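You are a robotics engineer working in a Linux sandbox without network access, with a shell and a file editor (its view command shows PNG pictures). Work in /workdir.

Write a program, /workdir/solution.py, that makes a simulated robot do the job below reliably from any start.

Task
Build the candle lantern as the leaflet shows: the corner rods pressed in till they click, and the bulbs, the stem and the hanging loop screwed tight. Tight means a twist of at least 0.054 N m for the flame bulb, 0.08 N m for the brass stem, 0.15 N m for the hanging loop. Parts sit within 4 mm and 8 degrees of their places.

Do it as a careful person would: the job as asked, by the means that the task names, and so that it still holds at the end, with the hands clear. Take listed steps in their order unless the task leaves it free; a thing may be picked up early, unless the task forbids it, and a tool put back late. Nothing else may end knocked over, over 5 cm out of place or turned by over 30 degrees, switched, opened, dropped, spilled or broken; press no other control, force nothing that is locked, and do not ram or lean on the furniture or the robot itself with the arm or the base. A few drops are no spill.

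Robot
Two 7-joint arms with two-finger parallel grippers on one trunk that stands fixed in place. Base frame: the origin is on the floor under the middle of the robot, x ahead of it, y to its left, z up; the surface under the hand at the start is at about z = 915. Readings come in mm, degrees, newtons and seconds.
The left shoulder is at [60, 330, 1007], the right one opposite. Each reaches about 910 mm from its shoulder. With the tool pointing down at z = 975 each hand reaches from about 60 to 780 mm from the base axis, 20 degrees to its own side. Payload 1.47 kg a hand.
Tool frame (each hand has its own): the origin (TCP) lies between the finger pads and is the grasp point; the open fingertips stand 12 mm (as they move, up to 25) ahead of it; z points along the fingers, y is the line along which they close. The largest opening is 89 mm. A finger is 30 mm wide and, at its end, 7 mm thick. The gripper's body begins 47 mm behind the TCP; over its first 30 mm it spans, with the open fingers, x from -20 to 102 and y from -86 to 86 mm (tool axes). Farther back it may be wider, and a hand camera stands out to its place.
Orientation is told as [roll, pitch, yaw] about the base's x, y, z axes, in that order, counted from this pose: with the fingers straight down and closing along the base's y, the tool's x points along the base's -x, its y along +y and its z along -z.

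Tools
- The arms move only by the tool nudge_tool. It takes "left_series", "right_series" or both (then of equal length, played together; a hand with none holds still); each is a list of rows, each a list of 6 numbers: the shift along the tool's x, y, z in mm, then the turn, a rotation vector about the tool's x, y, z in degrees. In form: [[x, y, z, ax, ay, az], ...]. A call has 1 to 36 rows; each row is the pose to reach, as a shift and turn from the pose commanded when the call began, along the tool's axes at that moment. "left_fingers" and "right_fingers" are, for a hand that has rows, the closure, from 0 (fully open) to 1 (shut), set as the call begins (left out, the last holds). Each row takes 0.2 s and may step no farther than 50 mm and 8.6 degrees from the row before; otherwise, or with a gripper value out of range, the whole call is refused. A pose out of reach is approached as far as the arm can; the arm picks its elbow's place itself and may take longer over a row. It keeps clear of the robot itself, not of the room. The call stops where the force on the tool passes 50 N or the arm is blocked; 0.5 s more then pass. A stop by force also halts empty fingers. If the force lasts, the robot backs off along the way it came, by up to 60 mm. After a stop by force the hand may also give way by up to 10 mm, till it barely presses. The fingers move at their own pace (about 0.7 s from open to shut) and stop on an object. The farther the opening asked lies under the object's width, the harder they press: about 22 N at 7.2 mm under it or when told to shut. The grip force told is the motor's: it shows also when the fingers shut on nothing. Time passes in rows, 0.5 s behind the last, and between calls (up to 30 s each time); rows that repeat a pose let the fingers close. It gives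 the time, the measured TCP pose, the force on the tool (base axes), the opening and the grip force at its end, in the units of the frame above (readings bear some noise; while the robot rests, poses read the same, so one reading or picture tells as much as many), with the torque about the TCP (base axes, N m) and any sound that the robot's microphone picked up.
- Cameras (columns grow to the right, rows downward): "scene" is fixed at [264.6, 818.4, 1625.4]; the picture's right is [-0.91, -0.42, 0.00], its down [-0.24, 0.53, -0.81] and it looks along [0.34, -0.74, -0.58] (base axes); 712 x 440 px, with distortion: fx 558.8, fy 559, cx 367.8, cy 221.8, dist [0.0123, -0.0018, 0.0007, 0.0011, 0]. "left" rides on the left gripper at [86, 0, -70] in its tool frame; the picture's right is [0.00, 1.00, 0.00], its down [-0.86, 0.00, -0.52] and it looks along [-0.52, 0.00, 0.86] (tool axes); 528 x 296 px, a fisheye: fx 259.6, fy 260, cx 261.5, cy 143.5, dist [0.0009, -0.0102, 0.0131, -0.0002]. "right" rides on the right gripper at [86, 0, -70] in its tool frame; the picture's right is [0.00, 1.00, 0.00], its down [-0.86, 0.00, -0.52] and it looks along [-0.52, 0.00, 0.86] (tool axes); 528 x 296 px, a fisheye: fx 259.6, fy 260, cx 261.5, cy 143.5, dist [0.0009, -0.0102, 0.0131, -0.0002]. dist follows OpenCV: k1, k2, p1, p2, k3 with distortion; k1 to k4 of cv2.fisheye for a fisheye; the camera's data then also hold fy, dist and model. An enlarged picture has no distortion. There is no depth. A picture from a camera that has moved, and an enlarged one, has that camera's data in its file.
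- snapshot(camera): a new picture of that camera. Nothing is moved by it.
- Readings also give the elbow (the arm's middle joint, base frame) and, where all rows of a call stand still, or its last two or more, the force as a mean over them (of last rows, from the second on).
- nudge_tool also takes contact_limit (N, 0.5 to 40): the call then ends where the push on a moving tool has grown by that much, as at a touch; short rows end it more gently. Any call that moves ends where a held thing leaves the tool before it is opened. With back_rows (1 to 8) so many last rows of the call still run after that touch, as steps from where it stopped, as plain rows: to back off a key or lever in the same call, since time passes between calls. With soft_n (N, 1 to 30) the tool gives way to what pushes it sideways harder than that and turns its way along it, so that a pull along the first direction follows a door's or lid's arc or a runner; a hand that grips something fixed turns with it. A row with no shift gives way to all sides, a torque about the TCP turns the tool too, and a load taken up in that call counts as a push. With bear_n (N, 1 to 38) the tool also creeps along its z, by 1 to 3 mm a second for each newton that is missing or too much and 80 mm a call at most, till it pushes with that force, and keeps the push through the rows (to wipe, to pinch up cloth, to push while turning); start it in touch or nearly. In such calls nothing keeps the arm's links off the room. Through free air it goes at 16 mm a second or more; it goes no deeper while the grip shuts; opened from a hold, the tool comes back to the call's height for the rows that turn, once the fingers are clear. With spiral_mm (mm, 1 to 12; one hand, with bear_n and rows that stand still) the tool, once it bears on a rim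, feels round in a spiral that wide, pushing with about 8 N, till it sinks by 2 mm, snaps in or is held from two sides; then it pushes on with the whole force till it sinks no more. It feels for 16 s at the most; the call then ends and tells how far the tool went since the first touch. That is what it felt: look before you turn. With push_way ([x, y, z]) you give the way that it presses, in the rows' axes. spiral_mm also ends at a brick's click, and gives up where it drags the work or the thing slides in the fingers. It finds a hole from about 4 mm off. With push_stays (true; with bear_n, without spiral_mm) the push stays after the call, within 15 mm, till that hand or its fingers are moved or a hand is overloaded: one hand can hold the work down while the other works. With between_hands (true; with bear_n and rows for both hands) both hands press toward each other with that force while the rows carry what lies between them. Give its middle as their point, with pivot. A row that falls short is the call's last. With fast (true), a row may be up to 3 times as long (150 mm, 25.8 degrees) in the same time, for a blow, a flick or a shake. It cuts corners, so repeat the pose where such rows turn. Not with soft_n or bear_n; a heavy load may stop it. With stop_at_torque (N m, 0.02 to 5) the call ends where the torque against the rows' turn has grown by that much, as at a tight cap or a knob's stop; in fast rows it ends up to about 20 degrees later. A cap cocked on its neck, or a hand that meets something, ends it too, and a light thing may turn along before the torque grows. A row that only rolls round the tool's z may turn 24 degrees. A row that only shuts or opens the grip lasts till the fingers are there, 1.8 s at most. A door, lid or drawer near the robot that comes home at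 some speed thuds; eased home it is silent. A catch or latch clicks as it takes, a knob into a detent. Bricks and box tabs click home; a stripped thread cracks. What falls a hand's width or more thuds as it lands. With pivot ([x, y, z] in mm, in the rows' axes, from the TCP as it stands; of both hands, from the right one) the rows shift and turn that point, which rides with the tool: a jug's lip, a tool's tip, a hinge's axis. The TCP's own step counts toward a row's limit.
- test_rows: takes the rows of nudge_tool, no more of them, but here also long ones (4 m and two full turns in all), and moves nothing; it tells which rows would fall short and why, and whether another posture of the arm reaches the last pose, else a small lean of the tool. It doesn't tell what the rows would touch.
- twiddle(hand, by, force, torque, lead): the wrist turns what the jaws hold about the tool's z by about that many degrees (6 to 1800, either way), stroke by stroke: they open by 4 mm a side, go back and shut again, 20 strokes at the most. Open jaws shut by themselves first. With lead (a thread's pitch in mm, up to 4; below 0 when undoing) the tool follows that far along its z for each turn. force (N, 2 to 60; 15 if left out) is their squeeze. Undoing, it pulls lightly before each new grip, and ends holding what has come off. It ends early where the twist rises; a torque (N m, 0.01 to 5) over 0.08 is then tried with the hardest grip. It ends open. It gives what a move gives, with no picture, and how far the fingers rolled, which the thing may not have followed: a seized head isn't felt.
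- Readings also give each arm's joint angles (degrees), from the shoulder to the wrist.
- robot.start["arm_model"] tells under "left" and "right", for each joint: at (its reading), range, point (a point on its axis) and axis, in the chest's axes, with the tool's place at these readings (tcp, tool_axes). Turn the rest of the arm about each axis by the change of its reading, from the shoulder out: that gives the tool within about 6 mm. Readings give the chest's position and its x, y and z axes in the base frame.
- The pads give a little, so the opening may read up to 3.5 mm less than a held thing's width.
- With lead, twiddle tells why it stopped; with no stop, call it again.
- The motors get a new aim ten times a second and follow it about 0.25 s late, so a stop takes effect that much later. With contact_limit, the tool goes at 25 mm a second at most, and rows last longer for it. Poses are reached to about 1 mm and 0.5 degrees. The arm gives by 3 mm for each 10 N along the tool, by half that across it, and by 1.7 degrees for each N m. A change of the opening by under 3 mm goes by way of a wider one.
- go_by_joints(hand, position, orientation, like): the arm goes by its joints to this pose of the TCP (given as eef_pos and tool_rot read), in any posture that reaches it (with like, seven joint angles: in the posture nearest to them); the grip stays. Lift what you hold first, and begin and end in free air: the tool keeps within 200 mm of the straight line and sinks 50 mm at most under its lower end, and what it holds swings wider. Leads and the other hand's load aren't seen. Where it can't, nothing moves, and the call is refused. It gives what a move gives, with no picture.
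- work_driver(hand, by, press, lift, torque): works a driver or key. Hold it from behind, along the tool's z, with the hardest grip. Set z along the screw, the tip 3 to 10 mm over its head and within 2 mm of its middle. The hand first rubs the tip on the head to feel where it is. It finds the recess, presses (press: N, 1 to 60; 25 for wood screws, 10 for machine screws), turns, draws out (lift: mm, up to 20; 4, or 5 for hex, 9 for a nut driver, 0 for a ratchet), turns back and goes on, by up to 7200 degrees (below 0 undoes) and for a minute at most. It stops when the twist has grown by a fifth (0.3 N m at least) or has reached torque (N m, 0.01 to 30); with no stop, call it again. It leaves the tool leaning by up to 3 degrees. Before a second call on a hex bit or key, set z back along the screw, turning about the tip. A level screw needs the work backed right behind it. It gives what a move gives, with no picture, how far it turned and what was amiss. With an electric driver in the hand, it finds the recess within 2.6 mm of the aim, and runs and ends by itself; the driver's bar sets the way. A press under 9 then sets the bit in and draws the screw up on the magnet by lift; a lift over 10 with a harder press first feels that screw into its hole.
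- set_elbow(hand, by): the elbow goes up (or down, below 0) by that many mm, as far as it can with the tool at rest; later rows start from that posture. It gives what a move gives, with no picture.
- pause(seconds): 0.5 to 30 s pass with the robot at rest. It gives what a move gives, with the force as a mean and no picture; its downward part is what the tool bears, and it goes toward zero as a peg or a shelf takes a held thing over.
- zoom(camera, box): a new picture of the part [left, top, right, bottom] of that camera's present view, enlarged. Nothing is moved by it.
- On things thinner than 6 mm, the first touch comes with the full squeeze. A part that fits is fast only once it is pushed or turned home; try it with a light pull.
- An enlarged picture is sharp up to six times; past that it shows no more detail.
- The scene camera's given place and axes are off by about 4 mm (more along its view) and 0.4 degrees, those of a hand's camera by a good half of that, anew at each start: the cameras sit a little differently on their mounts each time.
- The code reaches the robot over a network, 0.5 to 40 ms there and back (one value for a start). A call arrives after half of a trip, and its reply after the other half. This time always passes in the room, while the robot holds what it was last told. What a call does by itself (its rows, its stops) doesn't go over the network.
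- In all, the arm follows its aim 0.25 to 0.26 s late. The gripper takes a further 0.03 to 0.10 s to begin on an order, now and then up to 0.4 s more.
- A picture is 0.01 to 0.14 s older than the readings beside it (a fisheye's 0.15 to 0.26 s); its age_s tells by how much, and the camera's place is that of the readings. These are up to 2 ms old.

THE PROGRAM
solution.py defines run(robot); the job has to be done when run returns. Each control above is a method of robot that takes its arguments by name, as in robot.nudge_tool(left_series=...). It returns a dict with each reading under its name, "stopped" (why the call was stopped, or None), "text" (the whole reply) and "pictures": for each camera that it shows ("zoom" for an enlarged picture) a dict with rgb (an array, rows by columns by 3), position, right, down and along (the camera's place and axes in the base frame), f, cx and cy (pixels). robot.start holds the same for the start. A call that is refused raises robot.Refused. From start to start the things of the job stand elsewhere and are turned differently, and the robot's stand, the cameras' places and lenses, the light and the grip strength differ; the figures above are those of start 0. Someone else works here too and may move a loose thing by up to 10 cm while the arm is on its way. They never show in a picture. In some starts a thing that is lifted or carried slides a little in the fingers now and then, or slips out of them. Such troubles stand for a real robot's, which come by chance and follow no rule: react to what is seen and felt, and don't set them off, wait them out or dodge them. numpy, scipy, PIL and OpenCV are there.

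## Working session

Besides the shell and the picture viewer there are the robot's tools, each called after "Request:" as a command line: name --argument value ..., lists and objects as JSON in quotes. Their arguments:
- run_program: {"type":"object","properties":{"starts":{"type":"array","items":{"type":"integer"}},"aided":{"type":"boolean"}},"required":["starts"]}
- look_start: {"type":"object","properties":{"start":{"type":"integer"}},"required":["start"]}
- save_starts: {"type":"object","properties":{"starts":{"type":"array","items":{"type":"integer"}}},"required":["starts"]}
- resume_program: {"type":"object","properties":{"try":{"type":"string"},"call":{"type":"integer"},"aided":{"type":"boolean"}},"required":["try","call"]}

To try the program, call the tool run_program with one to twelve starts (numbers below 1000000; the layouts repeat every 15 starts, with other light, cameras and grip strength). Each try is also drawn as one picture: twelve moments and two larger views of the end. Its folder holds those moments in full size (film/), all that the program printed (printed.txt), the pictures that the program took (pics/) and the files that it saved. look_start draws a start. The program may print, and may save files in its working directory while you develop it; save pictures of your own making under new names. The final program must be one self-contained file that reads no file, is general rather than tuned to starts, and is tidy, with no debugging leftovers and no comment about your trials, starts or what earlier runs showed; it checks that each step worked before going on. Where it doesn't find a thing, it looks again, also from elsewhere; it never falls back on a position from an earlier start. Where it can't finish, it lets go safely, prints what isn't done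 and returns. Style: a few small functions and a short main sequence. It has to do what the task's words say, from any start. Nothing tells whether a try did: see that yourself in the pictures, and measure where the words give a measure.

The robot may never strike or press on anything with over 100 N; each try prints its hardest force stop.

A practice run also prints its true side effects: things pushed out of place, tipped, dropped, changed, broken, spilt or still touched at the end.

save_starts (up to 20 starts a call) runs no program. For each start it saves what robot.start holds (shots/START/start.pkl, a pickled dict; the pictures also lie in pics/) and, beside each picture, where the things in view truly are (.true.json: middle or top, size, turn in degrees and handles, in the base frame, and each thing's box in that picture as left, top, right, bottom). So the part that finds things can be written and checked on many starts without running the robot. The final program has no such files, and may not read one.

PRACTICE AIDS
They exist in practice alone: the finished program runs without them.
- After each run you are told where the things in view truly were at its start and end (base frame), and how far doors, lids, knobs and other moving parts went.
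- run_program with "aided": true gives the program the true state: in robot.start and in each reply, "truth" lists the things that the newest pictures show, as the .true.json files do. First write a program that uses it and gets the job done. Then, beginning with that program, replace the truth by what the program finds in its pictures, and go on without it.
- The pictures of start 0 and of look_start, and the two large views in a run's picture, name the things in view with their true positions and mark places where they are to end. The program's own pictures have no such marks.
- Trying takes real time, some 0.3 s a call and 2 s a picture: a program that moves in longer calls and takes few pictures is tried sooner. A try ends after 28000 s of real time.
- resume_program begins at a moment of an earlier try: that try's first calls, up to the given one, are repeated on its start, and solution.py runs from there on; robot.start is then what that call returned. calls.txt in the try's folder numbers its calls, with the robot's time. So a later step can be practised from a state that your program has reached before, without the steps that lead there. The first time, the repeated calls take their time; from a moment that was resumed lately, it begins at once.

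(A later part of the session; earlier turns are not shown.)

Request:
run_program --starts '[2,5,11,12]' --aided true

```text
start 2: the program crashed; ended at 160 s after 59 calls; force stops 0; side effects: none; picture: runs/017_start2/film.png
truly, at the start (base frame, mm): lantern base middle [519.0, 131.0, 951.0], turned -144.0 degrees; brass spacer middle [744.0, 132.0, 926.0], turned 3.0 degrees; candle arm cross middle [662.0, 366.0, 945.0], turned 106.0 degrees; candle sleeve middle [758.0, -232.0, 937.0], turned -38.0 degrees; candle sleeve middle [667.0, 17.0, 937.0], turned 95.0 degrees; candle sleeve middle [770.0, -67.0, 937.0], turned -154.0 degrees; candle sleeve middle [355.0, -178.0, 937.0], turned -127.0 degrees; arched top frame middle [464.0, 378.0, 945.0], turned -74.0 degrees; brass rosette middle [686.0, 168.0, 919.0], turned -82.0 degrees; flame bulb middle [369.0, 8.0, 944.0], turned -75.0 degrees; corner rod middle [646.0, -83.0, 1004.0], turned 168.0 degrees; flame bulb middle [326.0, 167.0, 944.0], turned 143.0 degrees; corner rod middle [635.0, -132.0, 1004.0], turned 168.0 degrees; flame bulb middle [330.0, -93.0, 944.0], turned -63.0 degrees; corner rod middle [625.0, -181.0, 1004.0], turned 168.0 degrees; flame bulb middle [502.0, -170.0, 944.0], turned 97.0 degrees
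truly, at the end (base frame, mm): lantern base middle [519.0, 131.0, 951.0], turned -144.0 degrees; brass spacer middle [737.0, 229.0, 926.0], turned 22.0 degrees; candle arm cross middle [662.0, 366.0, 945.0], turned 106.0 degrees; candle sleeve middle [758.0, -232.0, 937.0], turned -38.0 degrees; candle sleeve middle [667.0, 17.0, 937.0], turned 95.0 degrees; candle sleeve middle [770.0, -67.0, 937.0], turned -154.0 degrees; candle sleeve middle [355.0, -178.0, 937.0], turned -127.0 degrees; arched top frame middle [464.0, 378.0, 945.0], turned -74.0 degrees; brass rosette middle [686.0, 168.0, 919.0], turned -82.0 degrees; flame bulb middle [369.0, 8.0, 944.0], turned -75.0 degrees; corner rod middle [646.0, -83.0, 1004.0], turned 168.0 degrees; flame bulb middle [326.0, 167.0, 944.0], turned 143.0 degrees; corner rod middle [635.0, -132.0, 1004.0], turned 168.0 degrees; flame bulb middle [330.0, -93.0, 944.0], turned -63.0 degrees; corner rod middle [625.0, -181.0, 1004.0], turned 168.0 degrees; flame bulb middle [502.0, -170.0, 944.0], turned 97.0 degrees
Traceback (most recent call last):
  File "solution.py", line 1123, in run
    hand,g=put(bench,SPACER,base,shift(z=9),62);away(hand,let_go(hand,base),base.pose@shift(z=9))
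    ^^^^^^
TypeError: cannot unpack non-iterable NoneType object

start 5: the program crashed; ended at 191 s after 79 calls; force stops 0; side effects: lantern spacer is still touched; picture: runs/017_start5/film.png
truly, at the start (base frame, mm): lantern base middle [530.0, 119.0, 951.0], turned -89.0 degrees; brass spacer middle [669.0, 151.0, 926.0], turned 139.0 degrees; candle arm cross middle [670.0, 373.0, 945.0], turned 10.0 degrees; candle sleeve middle [390.0, -265.0, 937.0], turned -44.0 degrees; candle sleeve middle [482.0, -118.0, 937.0], turned 132.0 degrees; candle sleeve middle [704.0, 42.0, 937.0], turned 100.0 degrees; candle sleeve middle [328.0, -197.0, 937.0], turned -96.0 degrees; arched top frame middle [501.0, 368.0, 945.0], turned 93.0 degrees; brass rosette middle [362.0, 188.0, 919.0], turned 143.0 degrees; flame bulb middle [385.0, 251.0, 944.0], turned -154.0 degrees; corner rod middle [599.0, -36.0, 1004.0], turned -171.0 degrees; flame bulb middle [532.0, -224.0, 944.0], turned -25.0 degrees; corner rod middle [607.0, -85.0, 1004.0], turned -171.0 degrees; flame bulb middle [418.0, 14.0, 944.0], turned -64.0 degrees; corner rod middle [615.0, -135.0, 1004.0], turned -171.0 degrees; flame bulb middle [328.0, -6.0, 944.0], turned -101.0 degrees
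truly, at the end (base frame, mm): lantern base middle [553.0, 172.0, 951.0], turned -95.0 degrees; brass spacer middle [668.0, 149.0, 926.0], turned 141.0 degrees; candle arm cross middle [670.0, 373.0, 945.0], turned 10.0 degrees; candle sleeve middle [390.0, -265.0, 937.0], turned -44.0 degrees; candle sleeve middle [482.0, -118.0, 937.0], turned 132.0 degrees; candle sleeve middle [704.0, 42.0, 937.0], turned 100.0 degrees; candle sleeve middle [328.0, -197.0, 937.0], turned -96.0 degrees; arched top frame middle [501.0, 368.0, 945.0], turned 93.0 degrees; brass rosette middle [362.0, 188.0, 919.0], turned 143.0 degrees; flame bulb middle [385.0, 251.0, 944.0], turned -154.0 degrees; corner rod middle [599.0, -36.0, 1004.0], turned -171.0 degrees; flame bulb middle [532.0, -224.0, 944.0], turned -25.0 degrees; corner rod middle [607.0, -85.0, 1004.0], turned -171.0 degrees; flame bulb middle [418.0, 14.0, 944.0], turned -64.0 degrees; corner rod middle [615.0, -135.0, 1004.0], turned -171.0 degrees; flame bulb middle [328.0, -6.0, 944.0], turned -101.0 degrees
Traceback (most recent call last):
  File "solution.py", line 1123, in run
    hand,g=put(bench,SPACER,base,shift(z=9),62);away(hand,let_go(hand,base),base.pose@shift(z=9))
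           ~~~^^^^^^^^^^^^^^^^^^^^^^^^^^^^^^^^^
  File "solution.py", line 1099, in put
    take(hand,thing,heading,tilt)
    ~~~~^^^^^^^^^^^^^^^^^^^^^^^^^
  File "solution.py", line 1005, in take
    log("took", thing.shape.name, hand.side, round(tilt), "o", hand.opening, "g", hand.read("grip_force"), grip[:3, 3])  #DBG
    ~~~^^^^^^^^^^^^^^^^^^^^^^^^^^^^^^^^^^^^^^^^^^^^^^^^^^^^^^^^^^^^^^^^^^^^^^^^^^^^^^^^^^^^^^^^^^^^^^^^^^^^^^^^^^^^^^^^
  File "/workdir/dbg.py", line 11, in log
    open('log.txt','a').write(f"{STATE['n']} {STATE['t']:.0f}s "+' '.join(fmt(x) for x in a)+'\n')
                                                                 ~~~~~~~~^^^^^^^^^^^^^^^^^^^
  File "/workdir/dbg.py", line 11, in <genexpr>
    open('log.txt','a').write(f"{STATE['n']} {STATE['t']:.0f}s "+' '.join(fmt(x) for x in a)+'\n')
                                                                          ~~~^^^
  File "/workdir/dbg.py", line 7, in fmt
    if isinstance(v,(np.ndarray,list,tuple)): return '['+' '.join(fmt(x) for x in v)+']'
                                                                                  ^
TypeError: iteration over a 0-d array

start 11: the program crashed; ended at 157 s after 58 calls; force stops 0; side effects: lantern spacer is still touched; picture: runs/017_start11/film.png
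truly, at the start (base frame, mm): lantern base middle [455.0, 135.0, 951.0], turned 80.0 degrees; brass spacer middle [671.0, 159.0, 926.0], turned -173.0 degrees; candle arm cross middle [661.0, 357.0, 945.0], turned -2.0 degrees; candle sleeve middle [347.0, 4.0, 937.0], turned 71.0 degrees; candle sleeve middle [499.0, 6.0, 937.0], turned 12.0 degrees; candle sleeve middle [578.0, 102.0, 937.0], turned 97.0 degrees; candle sleeve middle [475.0, -255.0, 937.0], turned 162.0 degrees; arched top frame middle [471.0, 398.0, 945.0], turned 165.0 degrees; brass rosette middle [744.0, 128.0, 919.0], turned -133.0 degrees; flame bulb middle [326.0, -89.0, 944.0], turned -9.0 degrees; corner rod middle [658.0, -15.0, 1004.0], turned 162.0 degrees; flame bulb middle [682.0, 212.0, 944.0], turned 170.0 degrees; corner rod middle [642.0, -62.0, 1004.0], turned 162.0 degrees; flame bulb middle [332.0, -205.0, 944.0], turned 58.0 degrees; corner rod middle [627.0, -110.0, 1004.0], turned 162.0 degrees; flame bulb middle [514.0, -91.0, 944.0], turned 177.0 degrees
truly, at the end (base frame, mm): lantern base middle [455.0, 135.0, 951.0], turned 80.0 degrees; brass spacer middle [672.0, 158.0, 926.0], turned -173.0 degrees; candle arm cross middle [661.0, 357.0, 945.0], turned -2.0 degrees; candle sleeve middle [347.0, 4.0, 937.0], turned 71.0 degrees; candle sleeve middle [499.0, 6.0, 937.0], turned 12.0 degrees; candle sleeve middle [578.0, 102.0, 937.0], turned 97.0 degrees; candle sleeve middle [475.0, -255.0, 937.0], turned 162.0 degrees; arched top frame middle [471.0, 398.0, 945.0], turned 165.0 degrees; brass rosette middle [744.0, 128.0, 919.0], turned -133.0 degrees; flame bulb middle [326.0, -89.0, 944.0], turned -9.0 degrees; corner rod middle [658.0, -15.0, 1004.0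], turned 162.0 degrees; flame bulb middle [682.0, 212.0, 944.0], turned 170.0 degrees; corner rod middle [642.0, -62.0, 1004.0], turned 162.0 degrees; flame bulb middle [332.0, -205.0, 944.0], turned 58.0 degrees; corner rod middle [627.0, -110.0, 1004.0], turned 162.0 degrees; flame bulb middle [514.0, -91.0, 944.0], turned 177.0 degrees
Traceback (most recent call last):
  File "solution.py", line 1123, in run
    hand,g=put(bench,SPACER,base,shift(z=9),62);away(hand,let_go(hand,base),base.pose@shift(z=9))
           ~~~^^^^^^^^^^^^^^^^^^^^^^^^^^^^^^^^^
  File "solution.py", line 1099, in put
    take(hand,thing,heading,tilt)
    ~~~~^^^^^^^^^^^^^^^^^^^^^^^^^
  File "solution.py", line 1005, in take
    log("took", thing.shape.name, hand.side, round(tilt), "o", hand.opening, "g", hand.read("grip_force"), grip[:3, 3])  #DBG
    ~~~^^^^^^^^^^^^^^^^^^^^^^^^^^^^^^^^^^^^^^^^^^^^^^^^^^^^^^^^^^^^^^^^^^^^^^^^^^^^^^^^^^^^^^^^^^^^^^^^^^^^^^^^^^^^^^^^
  File "/workdir/dbg.py", line 11, in log
    open('log.txt','a').write(f"{STATE['n']} {STATE['t']:.0f}s "+' '.join(fmt(x) for x in a)+'\n')
                                                                 ~~~~~~~~^^^^^^^^^^^^^^^^^^^
  File "/workdir/dbg.py", line 11, in <genexpr>
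    open('log.txt','a').write(f"{STATE['n']} {STATE['t']:.0f}s "+' '.join(fmt(x) for x in a)+'\n')
                                                                          ~~~^^^
  File "/workdir/dbg.py", line 7, in fmt
    if isinstance(v,(np.ndarray,list,tuple)): return '['+' '.join(fmt(x) for x in v)+']'
                                                                                  ^
TypeError: iteration over a 0-d array

start 12: the program crashed; ended at 157 s after 63 calls; force stops 0; side effects: lantern spacer is still touched; picture: runs/017_start12/film.png
truly, at the start (base frame, mm): lantern base middle [514.0, 94.0, 951.0], turned -102.0 degrees; brass spacer middle [603.0, 231.0, 926.0], turned -118.0 degrees; candle arm cross middle [659.0, 379.0, 945.0], turned 70.0 degrees; candle sleeve middle [355.0, -264.0, 937.0], turned 145.0 degrees; candle sleeve middle [344.0, 144.0, 937.0], turned 84.0 degrees; candle sleeve middle [732.0, 88.0, 937.0], turned 10.0 degrees; candle sleeve middle [518.0, -258.0, 937.0], turned 84.0 degrees; arched top frame middle [405.0, 339.0, 945.0], turned -163.0 degrees; brass rosette middle [539.0, 229.0, 919.0], turned 166.0 degrees; flame bulb middle [513.0, -323.0, 944.0], turned -161.0 degrees; corner rod middle [626.0, -44.0, 1004.0], turned 179.0 degrees; flame bulb middle [333.0, -35.0, 944.0], turned 141.0 degrees; corner rod middle [625.0, -93.0, 1004.0], turned 179.0 degrees; flame bulb middle [521.0, -181.0, 944.0], turned 66.0 degrees; corner rod middle [623.0, -143.0, 1004.0], turned 179.0 degrees; flame bulb middle [512.0, -127.0, 944.0], turned 67.0 degrees
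truly, at the end (base frame, mm): lantern base middle [514.0, 94.0, 951.0], turned -102.0 degrees; brass spacer middle [602.0, 229.0, 926.0], turned -119.0 degrees; candle arm cross middle [659.0, 379.0, 945.0], turned 70.0 degrees; candle sleeve middle [355.0, -264.0, 937.0], turned 145.0 degrees; candle sleeve middle [344.0, 144.0, 937.0], turned 84.0 degrees; candle sleeve middle [732.0, 88.0, 937.0], turned 10.0 degrees; candle sleeve middle [518.0, -258.0, 937.0], turned 84.0 degrees; arched top frame middle [405.0, 339.0, 945.0], turned -163.0 degrees; brass rosette middle [539.0, 229.0, 919.0], turned 166.0 degrees; flame bulb middle [513.0, -323.0, 944.0], turned -161.0 degrees; corner rod middle [626.0, -44.0, 1004.0], turned 179.0 degrees; flame bulb middle [333.0, -35.0, 944.0], turned 141.0 degrees; corner rod middle [625.0, -93.0, 1004.0], turned 179.0 degrees; flame bulb middle [521.0, -181.0, 944.0], turned 66.0 degrees; corner rod middle [623.0, -143.0, 1004.0], turned 179.0 degrees; flame bulb middle [512.0, -127.0, 944.0], turned 67.0 degrees
Traceback (most recent call last):
  File "solution.py", line 1123, in run
    hand,g=put(bench,SPACER,base,shift(z=9),62);away(hand,let_go(hand,base),base.pose@shift(z=9))
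           ~~~^^^^^^^^^^^^^^^^^^^^^^^^^^^^^^^^^
  File "solution.py", line 1099, in put
    take(hand,thing,heading,tilt)
    ~~~~^^^^^^^^^^^^^^^^^^^^^^^^^
  File "solution.py", line 1005, in take
    log("took", thing.shape.name, hand.side, round(tilt), "o", hand.opening, "g", hand.read("grip_force"), grip[:3, 3])  #DBG
    ~~~^^^^^^^^^^^^^^^^^^^^^^^^^^^^^^^^^^^^^^^^^^^^^^^^^^^^^^^^^^^^^^^^^^^^^^^^^^^^^^^^^^^^^^^^^^^^^^^^^^^^^^^^^^^^^^^^
  File "/workdir/dbg.py", line 11, in log
    open('log.txt','a').write(f"{STATE['n']} {STATE['t']:.0f}s "+' '.join(fmt(x) for x in a)+'\n')
                                                                 ~~~~~~~~^^^^^^^^^^^^^^^^^^^
  File "/workdir/dbg.py", line 11, in <genexpr>
    open('log.txt','a').write(f"{STATE['n']} {STATE['t']:.0f}s "+' '.join(fmt(x) for x in a)+'\n')
                                                                          ~~~^^^
  File "/workdir/dbg.py", line 7, in fmt
    if isinstance(v,(np.ndarray,list,tuple)): return '['+' '.join(fmt(x) for x in v)+']'
                                                                                  ^
TypeError: iteration over a 0-d array
```

```bash
cd /workdir && ls && wc -l src/*.py && cat src/a_head.py src/b_shapes.py
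```

```text
__pycache__
build.py
cA.npy
cB.npy
calA.npy
calB.npy
dbg.py
dev.py
m2.py
m3.py
meas.py
mont.py
pics
runs
shots
solution.py
src
start0
sv.py
t.py
truth.py
v
x1.py
xb.py
xl.py
   63 src/a_head.py
  156 src/b_shapes.py
  249 src/c_vision.py
  165 src/d_room.py
   99 src/e_hand.py
   73 src/f_find.py
   92 src/g_bench.py
  192 src/h_pick.py
 1089 total
"""Builds the candle lantern of the leaflet with two arms. Lengths are in mm, angles in degrees, poses 4 x 4 matrices."""
import functools
import itertools
from dataclasses import dataclass

import cv2
import numpy as np
from scipy import ndimage
from scipy.optimize import least_squares
from scipy.spatial.transform import Rotation

inv, norm = np.linalg.inv, np.linalg.norm
UP = np.array([0.0, 0.0, 1.0])
TABLE = 915.0


# ---------------------------------------------------------------- poses

def frame(origin=(0, 0, 0), turn=(0, 0, 0)):
    """The pose with this origin and this rotation vector."""
    pose = np.eye(4)
    pose[:3, :3] = Rotation.from_rotvec(turn, degrees=True).as_matrix()
    pose[:3, 3] = origin
    return pose


def shift(x=0.0, y=0.0, z=0.0):
    return frame((x, y, z))


def spin(x=0.0, y=0.0, z=0.0):
    return frame(turn=(x, y, z))


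def twist(pose):
    """The six numbers of a pose: its origin and its rotation vector."""
    return np.r_[pose[:3, 3], Rotation.from_matrix(pose[:3, :3]).as_rotvec(degrees=True)]


def carry(pose, points):
    return np.asarray(points, float) @ pose[:3, :3].T + pose[:3, 3]


def unit(vectors):
    return vectors / np.maximum(norm(vectors, axis=-1, keepdims=True), 1e-9)


def bearing(vector):
    return np.degrees(np.arctan2(vector[1], vector[0]))


def wrap(angle, period=360.0):
    return (angle + period / 2) % period - period / 2


def lean(pose):
    """The angle between a pose's z and the vertical."""
    return np.degrees(np.arccos(np.clip(pose[2, 2], -1, 1)))


def moved(pose, step, pivot):
    """The pose after a shift and a turn (six numbers, base axes) about a point."""
    return frame(pivot + step[:3], step[3:]) @ shift(*-pivot) @ pose


# ---------------------------------------------------------------- shapes

PALE, GREY, YELLOW, TAN = range(4)


class Solid:
    """A closed (radius, height) profile swept round z: as a circle, or as a rectangle with these half sides."""
    GRAIN = 4

    def __init__(self, profile, colour, place=np.eye(4), sides=None):
        self.profile, self.colour, self.place, self.sides = np.array(profile, float), colour, place, sides
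        angles = np.radians(np.arange(0, 360, 10))
        ring = np.array([(1, 1), (-1, 1), (-1, -1), (1, -1)]) * sides if sides else np.c_[np.cos(angles), np.sin(angles)]
        radius, height = self.profile.T
        corner = np.dstack([radius[:, None, None] * ring, np.repeat(height[:, None], len(ring), 1)])
        corner = carry(place, corner)
        above, beside = np.roll(corner, -1, 0), np.roll(corner, -1, 1)
        across = np.c_[np.roll(ring, -1, 0) - ring, np.zeros(len(ring))] @ place[:3, :3].T
        normal = unit(np.cross(across, above - corner))
        real = np.maximum(radius, np.roll(radius, -1)) > 0
        self.edges = np.concatenate([np.stack([corner, beside, normal, np.roll(normal, 1, 0)], 2)[radius > 0],
                                     np.stack([corner, above, normal, np.roll(normal, 1, 1)], 2)[real]]).reshape(-1, 4, 3)
        self.faces = np.stack([corner, beside, above, np.roll(above, -1, 1), normal], 2)[real].reshape(-1, 5, 3)
        self.floor = height.min()
        section = np.zeros((int(np.ptp(height) * self.GRAIN) + 5, int(radius.max() * self.GRAIN) + 3), np.uint8)
        cv2.fillPoly(section, [np.rint((self.profile - (0, self.floor)) * self.GRAIN + (0, 2)).astype(np.int32)], 1)
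        self.section = cv2.erode(section, np.ones((5, 5), np.uint8)) > 0

    def at(self, pose):
        return Solid(self.profile, self.colour, pose @ self.place, self.sides)

    def holds(self, points):
        x, y, z = np.moveaxis(carry(inv(self.place), points), -1, 0)
        radius = np.maximum(abs(x) / self.sides[0], abs(y) / self.sides[1]) if self.sides else np.sqrt(x * x + y * y)
        rows, columns = self.section.shape
        return self.section[np.clip((z - self.floor) * self.GRAIN + 2.5, 0, rows - 1).astype(int),
                            np.minimum(radius * self.GRAIN + 0.5, columns - 1).astype(int)]


class Shape:
    """A thing made of solids. It looks the same after a turn of `period` about its z (0: after any turn)."""

    def __init__(self, name, solids, period=0):
        self.name, self.solids, self.period = name, solids, period
        self.edges = np.concatenate([solid.edges for solid in solids])
        self.sharp = (self.edges[:, 2] * self.edges[:, 3]).sum(1) < 0.75
        self.low, self.high = self.edges[:, 0].min(0), self.edges[:, 0].max(0)
        self.middle, self.radius = (self.low + self.high) / 2, norm(self.high - self.low) / 2
        faces = np.concatenate([solid.faces for solid in solids])
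        area = norm(np.cross(faces[:, 3] - faces[:, 0], faces[:, 2] - faces[:, 1]), axis=1) / 2
        count = int(np.clip(area.sum() / 25, 150, 1500))
        pick = np.searchsorted(np.cumsum(area), (np.arange(count) + 0.5) * area.sum() / count)
        u, v = (np.arange(count)[:, None] * (0.7549, 0.5698) % 1).T[..., None]
        a, b, c, d, self.normals = faces[pick].transpose(1, 0, 2)
        self.skin = (a * (1 - u) + b * u) * (1 - v) + (c * (1 - u) + d * u) * v
        self.cloud = np.concatenate([self.skin, self.edges[::3, 0]])
        self.colours = np.concatenate([[solid.colour] * len(solid.faces) for solid in solids])[pick]

    def hides(self, points, eye):
        """Which points (own frame) this shape hides from the eye."""
        rays = unit(eye - points)
        with np.errstate(divide="ignore", invalid="ignore"):
            walls = np.array([(self.low - points) / rays, (self.high - points) / rays])
        near, far = np.maximum(np.nanmax(walls.min(0), 1), 0.8), np.nanmin(walls.max(0), 1)
        hidden, meets = np.zeros(len(points), bool), far > near
        if meets.any():
            steps = np.linspace(0, 1, int(np.clip((far - near)[meets].max() / 1.5, 4, 48)))
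            depth = near[meets, None] + (far - near)[meets, None] * steps
            samples = points[meets, None] + rays[meets, None] * depth[..., None]
            hidden[meets] = np.any([solid.holds(samples).any(1) for solid in self.solids], 0)
        return hidden

    def outline(self, pose, eye, count):
        """Points on the edges that the eye sees, with the edges' directions (base frame)."""
        eye = carry(inv(pose), eye)
        start, end, left, right = self.edges.transpose(1, 0, 2)
        sight = unit(eye - start)
        front = np.array([(left * sight).sum(1) > 0, (right * sight).sum(1) > 0])
        shown = (front[0] != front[1]) | (self.sharp & front.any(0))
        start, along = start[shown], (end - start)[shown]
        lengths = norm(np.cross(along, sight[shown]), axis=1) + 1e-6
        marks = (np.arange(count) + 0.5) * lengths.sum() / count
        pick = np.searchsorted(np.cumsum(lengths), marks)
        points = start[pick] + along[pick] * (1 - (np.cumsum(lengths)[pick] - marks) / lengths[pick])[:, None]
        seen = ~self.hides(points, eye)
        return carry(pose, points[seen]), unit(along[pick][seen]) @ pose[:3, :3].T

    def face(self, eye, count):
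        """Points on the surface that the eye sees, with their colour classes (own frame)."""
        pick = np.flatnonzero((self.normals * unit(eye - self.skin)).sum(1) > 0.4)
        pick = pick[::max(1, len(pick) // count)]
        pick = pick[~self.hides(self.skin[pick], eye)]
        return self.skin[pick], self.colours[pick]


def tube(outer, bottom, top, inner=0.0):
    return [(inner, bottom), (outer, bottom), (outer, top), (inner, top)]


def turned(*outline):
    return [(0, outline[0][1]), *outline, (0, outline[-1][1])]


def block(low, high, colour=GREY, place=np.eye(4)):
    middle, half = np.add(low, high) / 2, np.subtract(high, low) / 2
    size = half[:2].min()
    return Solid(tube(size, low[2], high[2]), colour, place @ shift(*middle[:2]), tuple(half[:2] / size))


def wire(start, end, radius, colour):
    along = np.subtract(end, start, dtype=float)
    turn = unit(np.cross(UP, along)) * np.degrees(np.arccos(unit(along)[2]))
    return Solid(tube(radius, 0, norm(along)), colour, frame(start, turn))


def fourfold(*solids):
    return [solid.at(spin(z=90 * k)) for k in range(4) for solid in solids]


SQUARE = (1, 1)
CORNERS = [spin(z=90 * k) @ shift(66, 66) for k in range(4)]
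SOCKETS = [spin(z=90 * k) @ shift(46) for k in range(4)]
ROD_HOLES = [shift(0, 100 - 50 * k, 8) for k in range(5)]
ARCH = [(9, 9, 50), (28, 28, 46), (46, 46, 36), (57, 57, 23), (59, 59, 12)]

BASE = Shape("base", [
    Solid(tube(76, 3, 9), GREY, sides=SQUARE), Solid(tube(69.5, 8, 16, 62.5), GREY, sides=SQUARE),
    Solid(turned((6, 8), (6, 52), (4, 56)), GREY, sides=SQUARE), Solid(turned((4, 55), (4, 69.5), (3, 71)), GREY),
    *fourfold(Solid(tube(9.45, 8, 31, 5.3), GREY, CORNERS[0]))], 90)
SPACER = Shape("spacer", [Solid(tube(14.95, 0, 22, 9.1), YELLOW)])
CROSS = Shape("cross", [
    Solid(tube(12.8, 0, 29, 6.4), YELLOW, sides=SQUARE),
    *fourfold(Solid(tube(14.6, 14, 16), YELLOW, SOCKETS[0]), Solid(tube(7.9, 15, 60, 5.7), GREY, SOCKETS[0]),
              wire((12, 0, 12), (34, 0, 6), 2.7, YELLOW))], 90)
SLEEVE = Shape("sleeve", [Solid(tube(10.95, 0, 44, 8.5), PALE)])
BULB = Shape("bulb", [
    Solid(turned((3.6, 0), (5.2, 2), (5.2, 10)), GREY),
    Solid(turned((5.5, 9), (10, 15.5), (11.8, 22), (11.9, 30), (9.7, 41), (5.5, 51), (1.2, 58)), PALE)])
ROD = Shape("rod", [
    Solid(turned((1.2, 0), (4, 6), (4, 14)), YELLOW), Solid(tube(5.9, 13, 151), GREY),
    Solid(turned((3.9, 150), (3.9, 157), (1.1, 163)), YELLOW)])
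STEM = Shape("stem", [Solid(turned((7, 0), (7, 142), (3.5, 144)), YELLOW), Solid(turned((2.9, 143), (2.9, 182), (1.8, 184)), GREY)])
TOP = Shape("top frame", [
    Solid(tube(69.5, 2, 11, 62.5), GREY, sides=SQUARE), Solid(tube(13.95, 41, 60, 3.65), GREY),
    *fourfold(Solid(tube(9.45, 0, 14, 4.45), GREY, CORNERS[0]), *[wire(a, b, 3, GREY) for a, b in zip(ARCH, ARCH[1:])])], 90)
ROSETTE = Shape("rosette", [Solid(tube(17.4, 0, 8, 3.6), YELLOW)])
LOOP = Shape("loop", [
    Solid(turned((11, 0), (11, 13), (5, 16)), GREY),
    Solid([(13.7 + 3 * np.cos(a), 3 * np.sin(a)) for a in np.radians(np.arange(0, 360, 30))], GREY, frame((0, 0, 31), (90, 0, 0)))], 180)
ROD_RACK = Shape("rod rack", [block((-32, -130, 0), (32, 130, 38), TAN)], 180)
FULL_RACK = Shape("full rod rack", [*ROD_RACK.solids, *[solid.at(hole) for part, hole in zip([ROD] * 4 + [STEM], ROD_HOLES)
                                                        for solid in part.solids]], 360)
BULB_RACK = Shape("bulb rack", [block((-27, -98, 0), (27, 98, 19), TAN), *[Solid(tube(6.3, 19, 19.5), GREY, shift(0, 75 - 50 * k)) for k in range(4)]], 180)
LEAFLET = Shape("leaflet", [block((0, -210, 0), (4, 210, 300), PALE, shift(z=3) @ spin(y=28))], 360)
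```

```bash
cd /workdir && cat src/c_vision.py
```

```text
# ---------------------------------------------------------------- seeing

def softstep(value, width):
    return np.clip(0.5 + value / width, 0, 1)


class Picture:
    """An enlarged picture. `blockers` are the (shape, pose) pairs that stand in its view."""

    def __init__(self, data, correction=np.eye(4), blockers=()):
        self.given = np.eye(4)
        self.given[:3, :3] = Rotation.from_matrix(np.array([data["right"], data["down"], data["along"]]).T).as_matrix()
        self.given[:3, 3] = data["position"]
        self.pose, self.blockers = self.given @ correction, list(blockers)
        self.focal, self.centre = data["f"], np.array([data["cx"], data["cy"]]) - 0.3
        self.image = cv2.GaussianBlur(np.asarray(data["rgb"], np.float32), (0, 0), 0.9)
        self.cache = {}

    @property
    def eye(self):
        return self.pose[:3, 3]

    def project(self, points):
        local = (points - self.eye) @ self.pose[:3, :3]
        return local[..., :2] / np.maximum(local[..., 2:], 1.0) * self.focal + self.centre

    def grain(self, point):
        """Millimetres per pixel at a point."""
        return max((point - self.eye) @ self.pose[:3, 2], 1.0) / self.focal

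    def frames(self, pixels, margin=3):
        return ((pixels > margin) & (pixels < np.array(self.image.shape[1::-1]) - 1 - margin)).all(-1)

    def shows(self, points, others=()):
        shown = self.frames(self.project(points))
        for shape, pose in [*self.blockers, *others]:
            if shown.any():
                shown[shown] = ~shape.hides(carry(inv(pose), points[shown]), carry(inv(pose), self.eye))
        return shown

    def normals(self, points, directions):
        along = unit(self.project(points + 0.1 * directions) - self.project(points))
        return np.c_[-along[:, 1], along[:, 0]]

    def edge_maps(self, scale):
        """For eight directions, how clearly an edge runs near each pixel of the picture shrunk by `scale`."""
        if scale not in self.cache:
            small = cv2.resize(self.image, None, fx=1 / scale, fy=1 / scale, interpolation=cv2.INTER_AREA)
            dx, dy = cv2.Scharr(small, -1, 1, 0) / 32, cv2.Scharr(small, -1, 0, 1) / 32
            slope = np.array([norm(dx * np.cos(a) + dy * np.sin(a), axis=2) for a in np.radians(np.arange(8) * 22.5)])
            slope = np.maximum(slope - np.roll(slope, 4, 0) - 1.5, 0)
            self.cache[scale] = (slope / (slope + 5)).astype(np.float32)
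        return self.cache[scale]

    def colour_maps(self):
        """How pale, grey, yellow and tan each pixel is beside the table's pinkish wood."""
        if "colours" not in self.cache:
            red, green, blue = np.log(cv2.GaussianBlur(self.image, (0, 0), 1) + 10).transpose(2, 0, 1)
            pink, gold = red - green, green - blue
            wood = (gold < 0.3) & (green > np.percentile(green, 35))
            wood &= pink >= np.percentile(pink[wood], 40)
            gold -= np.median(gold[wood])
            yellow, tan = softstep(gold - 0.2, 0.1), softstep(gold - 0.08, 0.08)
            tint, light = np.median(pink[wood]), green - np.median(green[wood])
            plain = softstep(tint - min(0.055, 0.4 * tint) - pink, 0.04)
            self.cache["colours"] = np.array([plain * softstep(light + 0.45, 0.2) * (1 - yellow),
                                              np.maximum(plain * softstep(0.1 - light, 0.1), softstep(-0.35 - light, 0.2)) * (1 - yellow), yellow, tan])
        return self.cache["colours"]

    def nearest_edges(self, pixels, normals, span):
        """The distance along each normal to the clearest edge within `span` pixels, and its strength."""
        steps = np.arange(-span - 2, span + 3.0)
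        grid = (pixels[:, None] + normals[:, None] * steps[:, None]).astype(np.float32)
        side = np.c_[normals[:, 1], -normals[:, 0]][:, None].astype(np.float32)
        strip = sum(cv2.remap(self.image, grid + k * side, None, cv2.INTER_CUBIC, borderMode=cv2.BORDER_REPLICATE) for k in (-1.5, 0, 1.5)) / 3
        slope = norm(strip[:, 2:] - strip[:, :-2], axis=2) / 2
        before, here, after = slope[:, :-2], slope[:, 1:-1], slope[:, 2:]
        peaks = np.where((here >= before) & (here > after), here, 0)
        best = np.arange(len(pixels)), np.argmax(peaks / (peaks + 10) * np.exp(-(steps[2:-2] / (span + 1)) ** 2), 1)
        bend = np.minimum(before[best] - 2 * here[best] + after[best], -1e-6)
        return steps[2:-2][best[1]] + np.clip((before[best] - after[best]) / (2 * bend), -0.5, 0.5), peaks[best]


def sample(maps, layers, picture, points, offsets, scale=1):
    """The mean of the maps under the points for each offset of the points, and the share of them in the picture."""
    turn = picture.pose[:3, :3].astype(np.float32)
    x, y, z = np.moveaxis((points - picture.eye).astype(np.float32) @ turn + (offsets.astype(np.float32) @ turn)[:, None], -1, 0)
    zoom = picture.focal / scale / np.maximum(z, 1)
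    column, row = ((c * zoom + (middle + 0.5) / scale).astype(int) for c, middle in zip((x, y), picture.centre.astype(np.float32)))
    inside = (column > 0) & (row > 0) & (column < maps.shape[2]) & (row < maps.shape[1])
    values = maps[layers, row * inside, column * inside] * inside
    return values.sum(1) / np.maximum(inside.sum(1), 1), inside.mean(1)


@functools.cache
def sketch(shape, direction):
    """A shape's edge points with their directions and its face points with their colours, as seen from afar."""
    eye = shape.middle + 450 * unit(np.array(direction))
    return shape.outline(np.eye(4), eye, 70 + int(shape.radius)), shape.face(eye, 14 + int(shape.radius / 4))


def edge_score(picture, points, directions, offsets, step):
    """How clearly the picture shows these edges at each offset (NaN where they are out of view)."""
    if len(points) < 9:
        return np.full(len(offsets), np.nan)
    scale = int(np.clip(0.7 * step / picture.grain(points.mean(0)), 1, 8))
    layers = np.rint(bearing(picture.normals(points, directions).T) / 22.5).astype(int) % 8
    value, share = sample(picture.edge_maps(scale), layers, picture, points, offsets, scale)
    return np.where(share > 0.5, value, np.nan)


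def likeness(shape, pose, picture, offsets, step):
    """How well colours and edges show the shape at the pose plus each offset (NaN where it is out of view)."""
    scores = np.full(len(offsets), np.nan)
    live = picture.frames(picture.project(carry(pose, shape.middle) + offsets), -40)
    (points, directions), (face, colours) = sketch(shape, tuple(np.rint(8 * unit(carry(inv(pose), picture.eye) - shape.middle))))
    if live.any() and len(face):
        weight, share = sample(picture.colour_maps(), colours, picture, carry(pose, face), offsets[live])
        scores[live] = np.where(share > 0.6, 0, np.nan)
        likely = (share > 0.6) & (weight > 0.25)
        live[live] = likely
        if live.any():
            edges = edge_score(picture, carry(pose, points), directions @ pose[:3, :3].T, offsets[live], step)
            scores[live] = edges * np.minimum(0.4 + weight[likely], 1)
    return scores


def scan(shape, stances, pictures, area, step=2.5, others=()):
    """Places on the table where the pictures together show the shape in one of the stances: (score, pose), best first."""
    xs, ys = (np.arange(low, high, step) for low, high in area)
    grid = np.stack([*np.meshgrid(xs, ys, indexing="ij"), np.zeros((len(xs), len(ys)))], -1)
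    size = int(130 / step)
    best, which = np.zeros(grid.shape[:2]), np.zeros(grid.shape[:2], int)
    sparse, middle = max(1, int(8 / step)), carry(stances[0], shape.middle)[2]
    probes = grid[::sparse, ::sparse] + (0, 0, TABLE + middle)
    open_to = [np.kron(picture.shows(probes.reshape(-1, 3), others).reshape(probes.shape[:2]), np.ones((sparse, sparse), bool))[:len(xs), :len(ys)]
               for picture in pictures]
    for number, stance in enumerate(stances):
        total, views = np.zeros_like(best), np.zeros_like(best)
        for picture, seen in zip(pictures, open_to):
            scores = np.full_like(best, np.nan)
            for i, j in itertools.product(range(0, len(xs), size), range(0, len(ys), size)):
                cell = grid[i:i + size, j:j + size]
                if not seen[i:i + size, j:j + size].any():
                    continue
                centre = cell.mean((0, 1))
                scores[i:i + size, j:j + size] = likeness(shape, shift(*centre[:2], TABLE) @ stance, picture,
                                                          (cell - centre).reshape(-1, 3), step).reshape(cell.shape[:2])
            seen = seen & np.isfinite(scores)
            scores = np.nan_to_num(scores)
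            total += seen * (0.15 * scores + 0.85 * ndimage.maximum_filter(scores, 2 * int(5 / step) + 1))
            views += seen
        total /= views + 0.2
        which[total > best] = number
        best = np.maximum(best, total)
    peaks = np.argwhere((best == ndimage.maximum_filter(best, int(20 / step) | 1)) & (best > 0.15))
    found = [(best[i, j], shift(xs[i], ys[j], TABLE) @ stances[which[i, j]]) for i, j in peaks]
    return sorted(found, key=lambda item: -item[0])


def snap(shape, poses, picture, axes, reach, step, others=()):
    """Of the poses, shifted along the two axes within `reach`, the one that the picture shows best."""
    marks = np.arange(-reach, reach + 0.01, step)
    offsets = np.array(list(itertools.product(marks, marks))) @ np.asarray(axes, float)
    scores = np.zeros((len(poses), len(offsets)))
    for number, pose in enumerate(poses):
        points, directions = shape.outline(pose, picture.eye, 70 + int(shape.radius))
        shown = picture.shows(points, others)
        scores[number] = np.nan_to_num(edge_score(picture, points[shown], directions[shown], offsets, step))
    number, best = np.unravel_index(np.argmax(scores - 1e-4 * norm(offsets, axis=1)), scores.shape)
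    return shift(*offsets[best]) @ poses[number]


def match(shape, pose, picture, span, others=()):
    """The shape's visible edge points, their normals in the picture, and the misses and strengths of the edges found there."""
    points, directions = shape.outline(pose, picture.eye, 250 + int(5 * shape.radius))
    shown = picture.shows(points, others)
    points, normals = points[shown], picture.normals(points[shown], directions[shown])
    if not len(points):
        return points, normals, np.zeros(0), np.zeros(0)
    pixels = int(np.clip(np.ceil(span / picture.grain(points.mean(0))), 2, 16))
    return points, normals, *picture.nearest_edges(picture.project(points), normals, pixels)


def fit(shape, pose, pictures, freedom, axes=np.eye(3), pivot=None, others=(), spans=(2.5, 1.6, 1.0, 0.7, 0.5)):
    """Lays the shape's edges onto the pictures' edges. `freedom` is how far the pose may be off along and about the axes.
    Gives the pose and the share of the shape's edges that the pictures confirm."""
    pivot = carry(pose, shape.middle) if pivot is None else pivot
    basis = np.kron(np.eye(2), axes) * freedom
    first, state, share = pose, np.zeros(6), 0.0
    for span in spans:
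        rows, misses, weights, grains = [], [], [], []
        for picture in pictures:
            points, normals, miss, strength = match(shape, pose, picture, span, others)
            slope = np.stack([((picture.project(points + 0.1 * e) - picture.project(points)) * normals).sum(1) * 10 for e in np.eye(3)], 1)
            rows.append(np.c_[slope, np.radians(np.cross(points - pivot, slope))] @ basis)
            misses.append(miss)
            weights.append(softstep(strength - 3, 3))
            grains.append(np.full(len(miss), picture.grain(pivot)))
        rows, misses, weights, grains = map(np.concatenate, (rows, misses, weights, grains))
        if len(rows) < 20:
            return first, 0.0
        change, scatter = np.zeros(6), np.maximum(0.3 * span / grains, 0.5)
        for _ in range(6):
            trust = 0.1 * weights / (scatter ** 2 + (misses - rows @ change) ** 2)
            change = np.linalg.solve(rows.T * trust @ rows + np.eye(6), rows.T * trust @ misses - state)
        state += change
        pose = moved(first, basis @ state, pivot)
        share = np.mean(weights * (abs(misses - rows @ change) < np.maximum(0.35 / grains, 1.0)))
    return pose, share


ON_TABLE, FREE = (10, 10, 0, 0, 0, 10), (10, 10, 10, 3, 3, 10)


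def turns(shape, pose, within, step):
    """The pose turned about the vertical through its middle, as far as that shows on the shape."""
    period = shape.period if lean(pose) < 30 else 360
    within = min(within, period / 2)
    return [moved(pose, np.array([0, 0, 0, 0, 0, angle]), carry(pose, shape.middle))
            for angle in (np.arange(-within, within + 0.01, step) if period else [0])]


def pin_down(shape, pose, picture, reach=10.0, others=()):
    """The exact pose of a thing that is about at this pose and at this height."""
    pose = snap(shape, turns(shape, pose, 8 + 200 / shape.radius, 150 / shape.radius), picture, np.eye(3)[:2], reach, 1.0, others)
    return fit(shape, pose, [picture], ON_TABLE, others=others)


def solve_mount(shape, pose, pictures):
    """The error of a camera's mount, from pictures of one thing taken from several sides; also the share of edges that agree."""
    sightings = []
    for picture in pictures:
        own, share = fit(shape, pin_down(shape, pose, picture, 14.0)[0], [picture], FREE)
        points, normals, miss, strength = match(shape, own, picture, 0.5)
        clear = strength > 4
        sightings.append((picture, carry(inv(own), points[clear]), normals[clear], (picture.project(points) + normals * miss[:, None])[clear]))

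    def misses(state):
        placed, result = moved(pose, state[6:], pose[:3, 3]), [state / (2, 2, 2, 0.4, 0.4, 0.4, 10, 10, 1, 0.1, 0.1, 10)]
        for picture, points, normals, pixels in sightings:
            picture.pose = picture.given @ frame(state[:3], state[3:6])
            result.append(((picture.project(carry(placed, points)) - pixels) * normals).sum(1))
        return np.concatenate(result)

    state = least_squares(misses, least_squares(misses, np.zeros(12), loss="soft_l1").x, loss="cauchy", f_scale=0.7).x
    return frame(state[:3], state[3:6]), moved(pose, state[6:], pose[:3, 3]), np.mean(abs(misses(state)) < 1.5)
```

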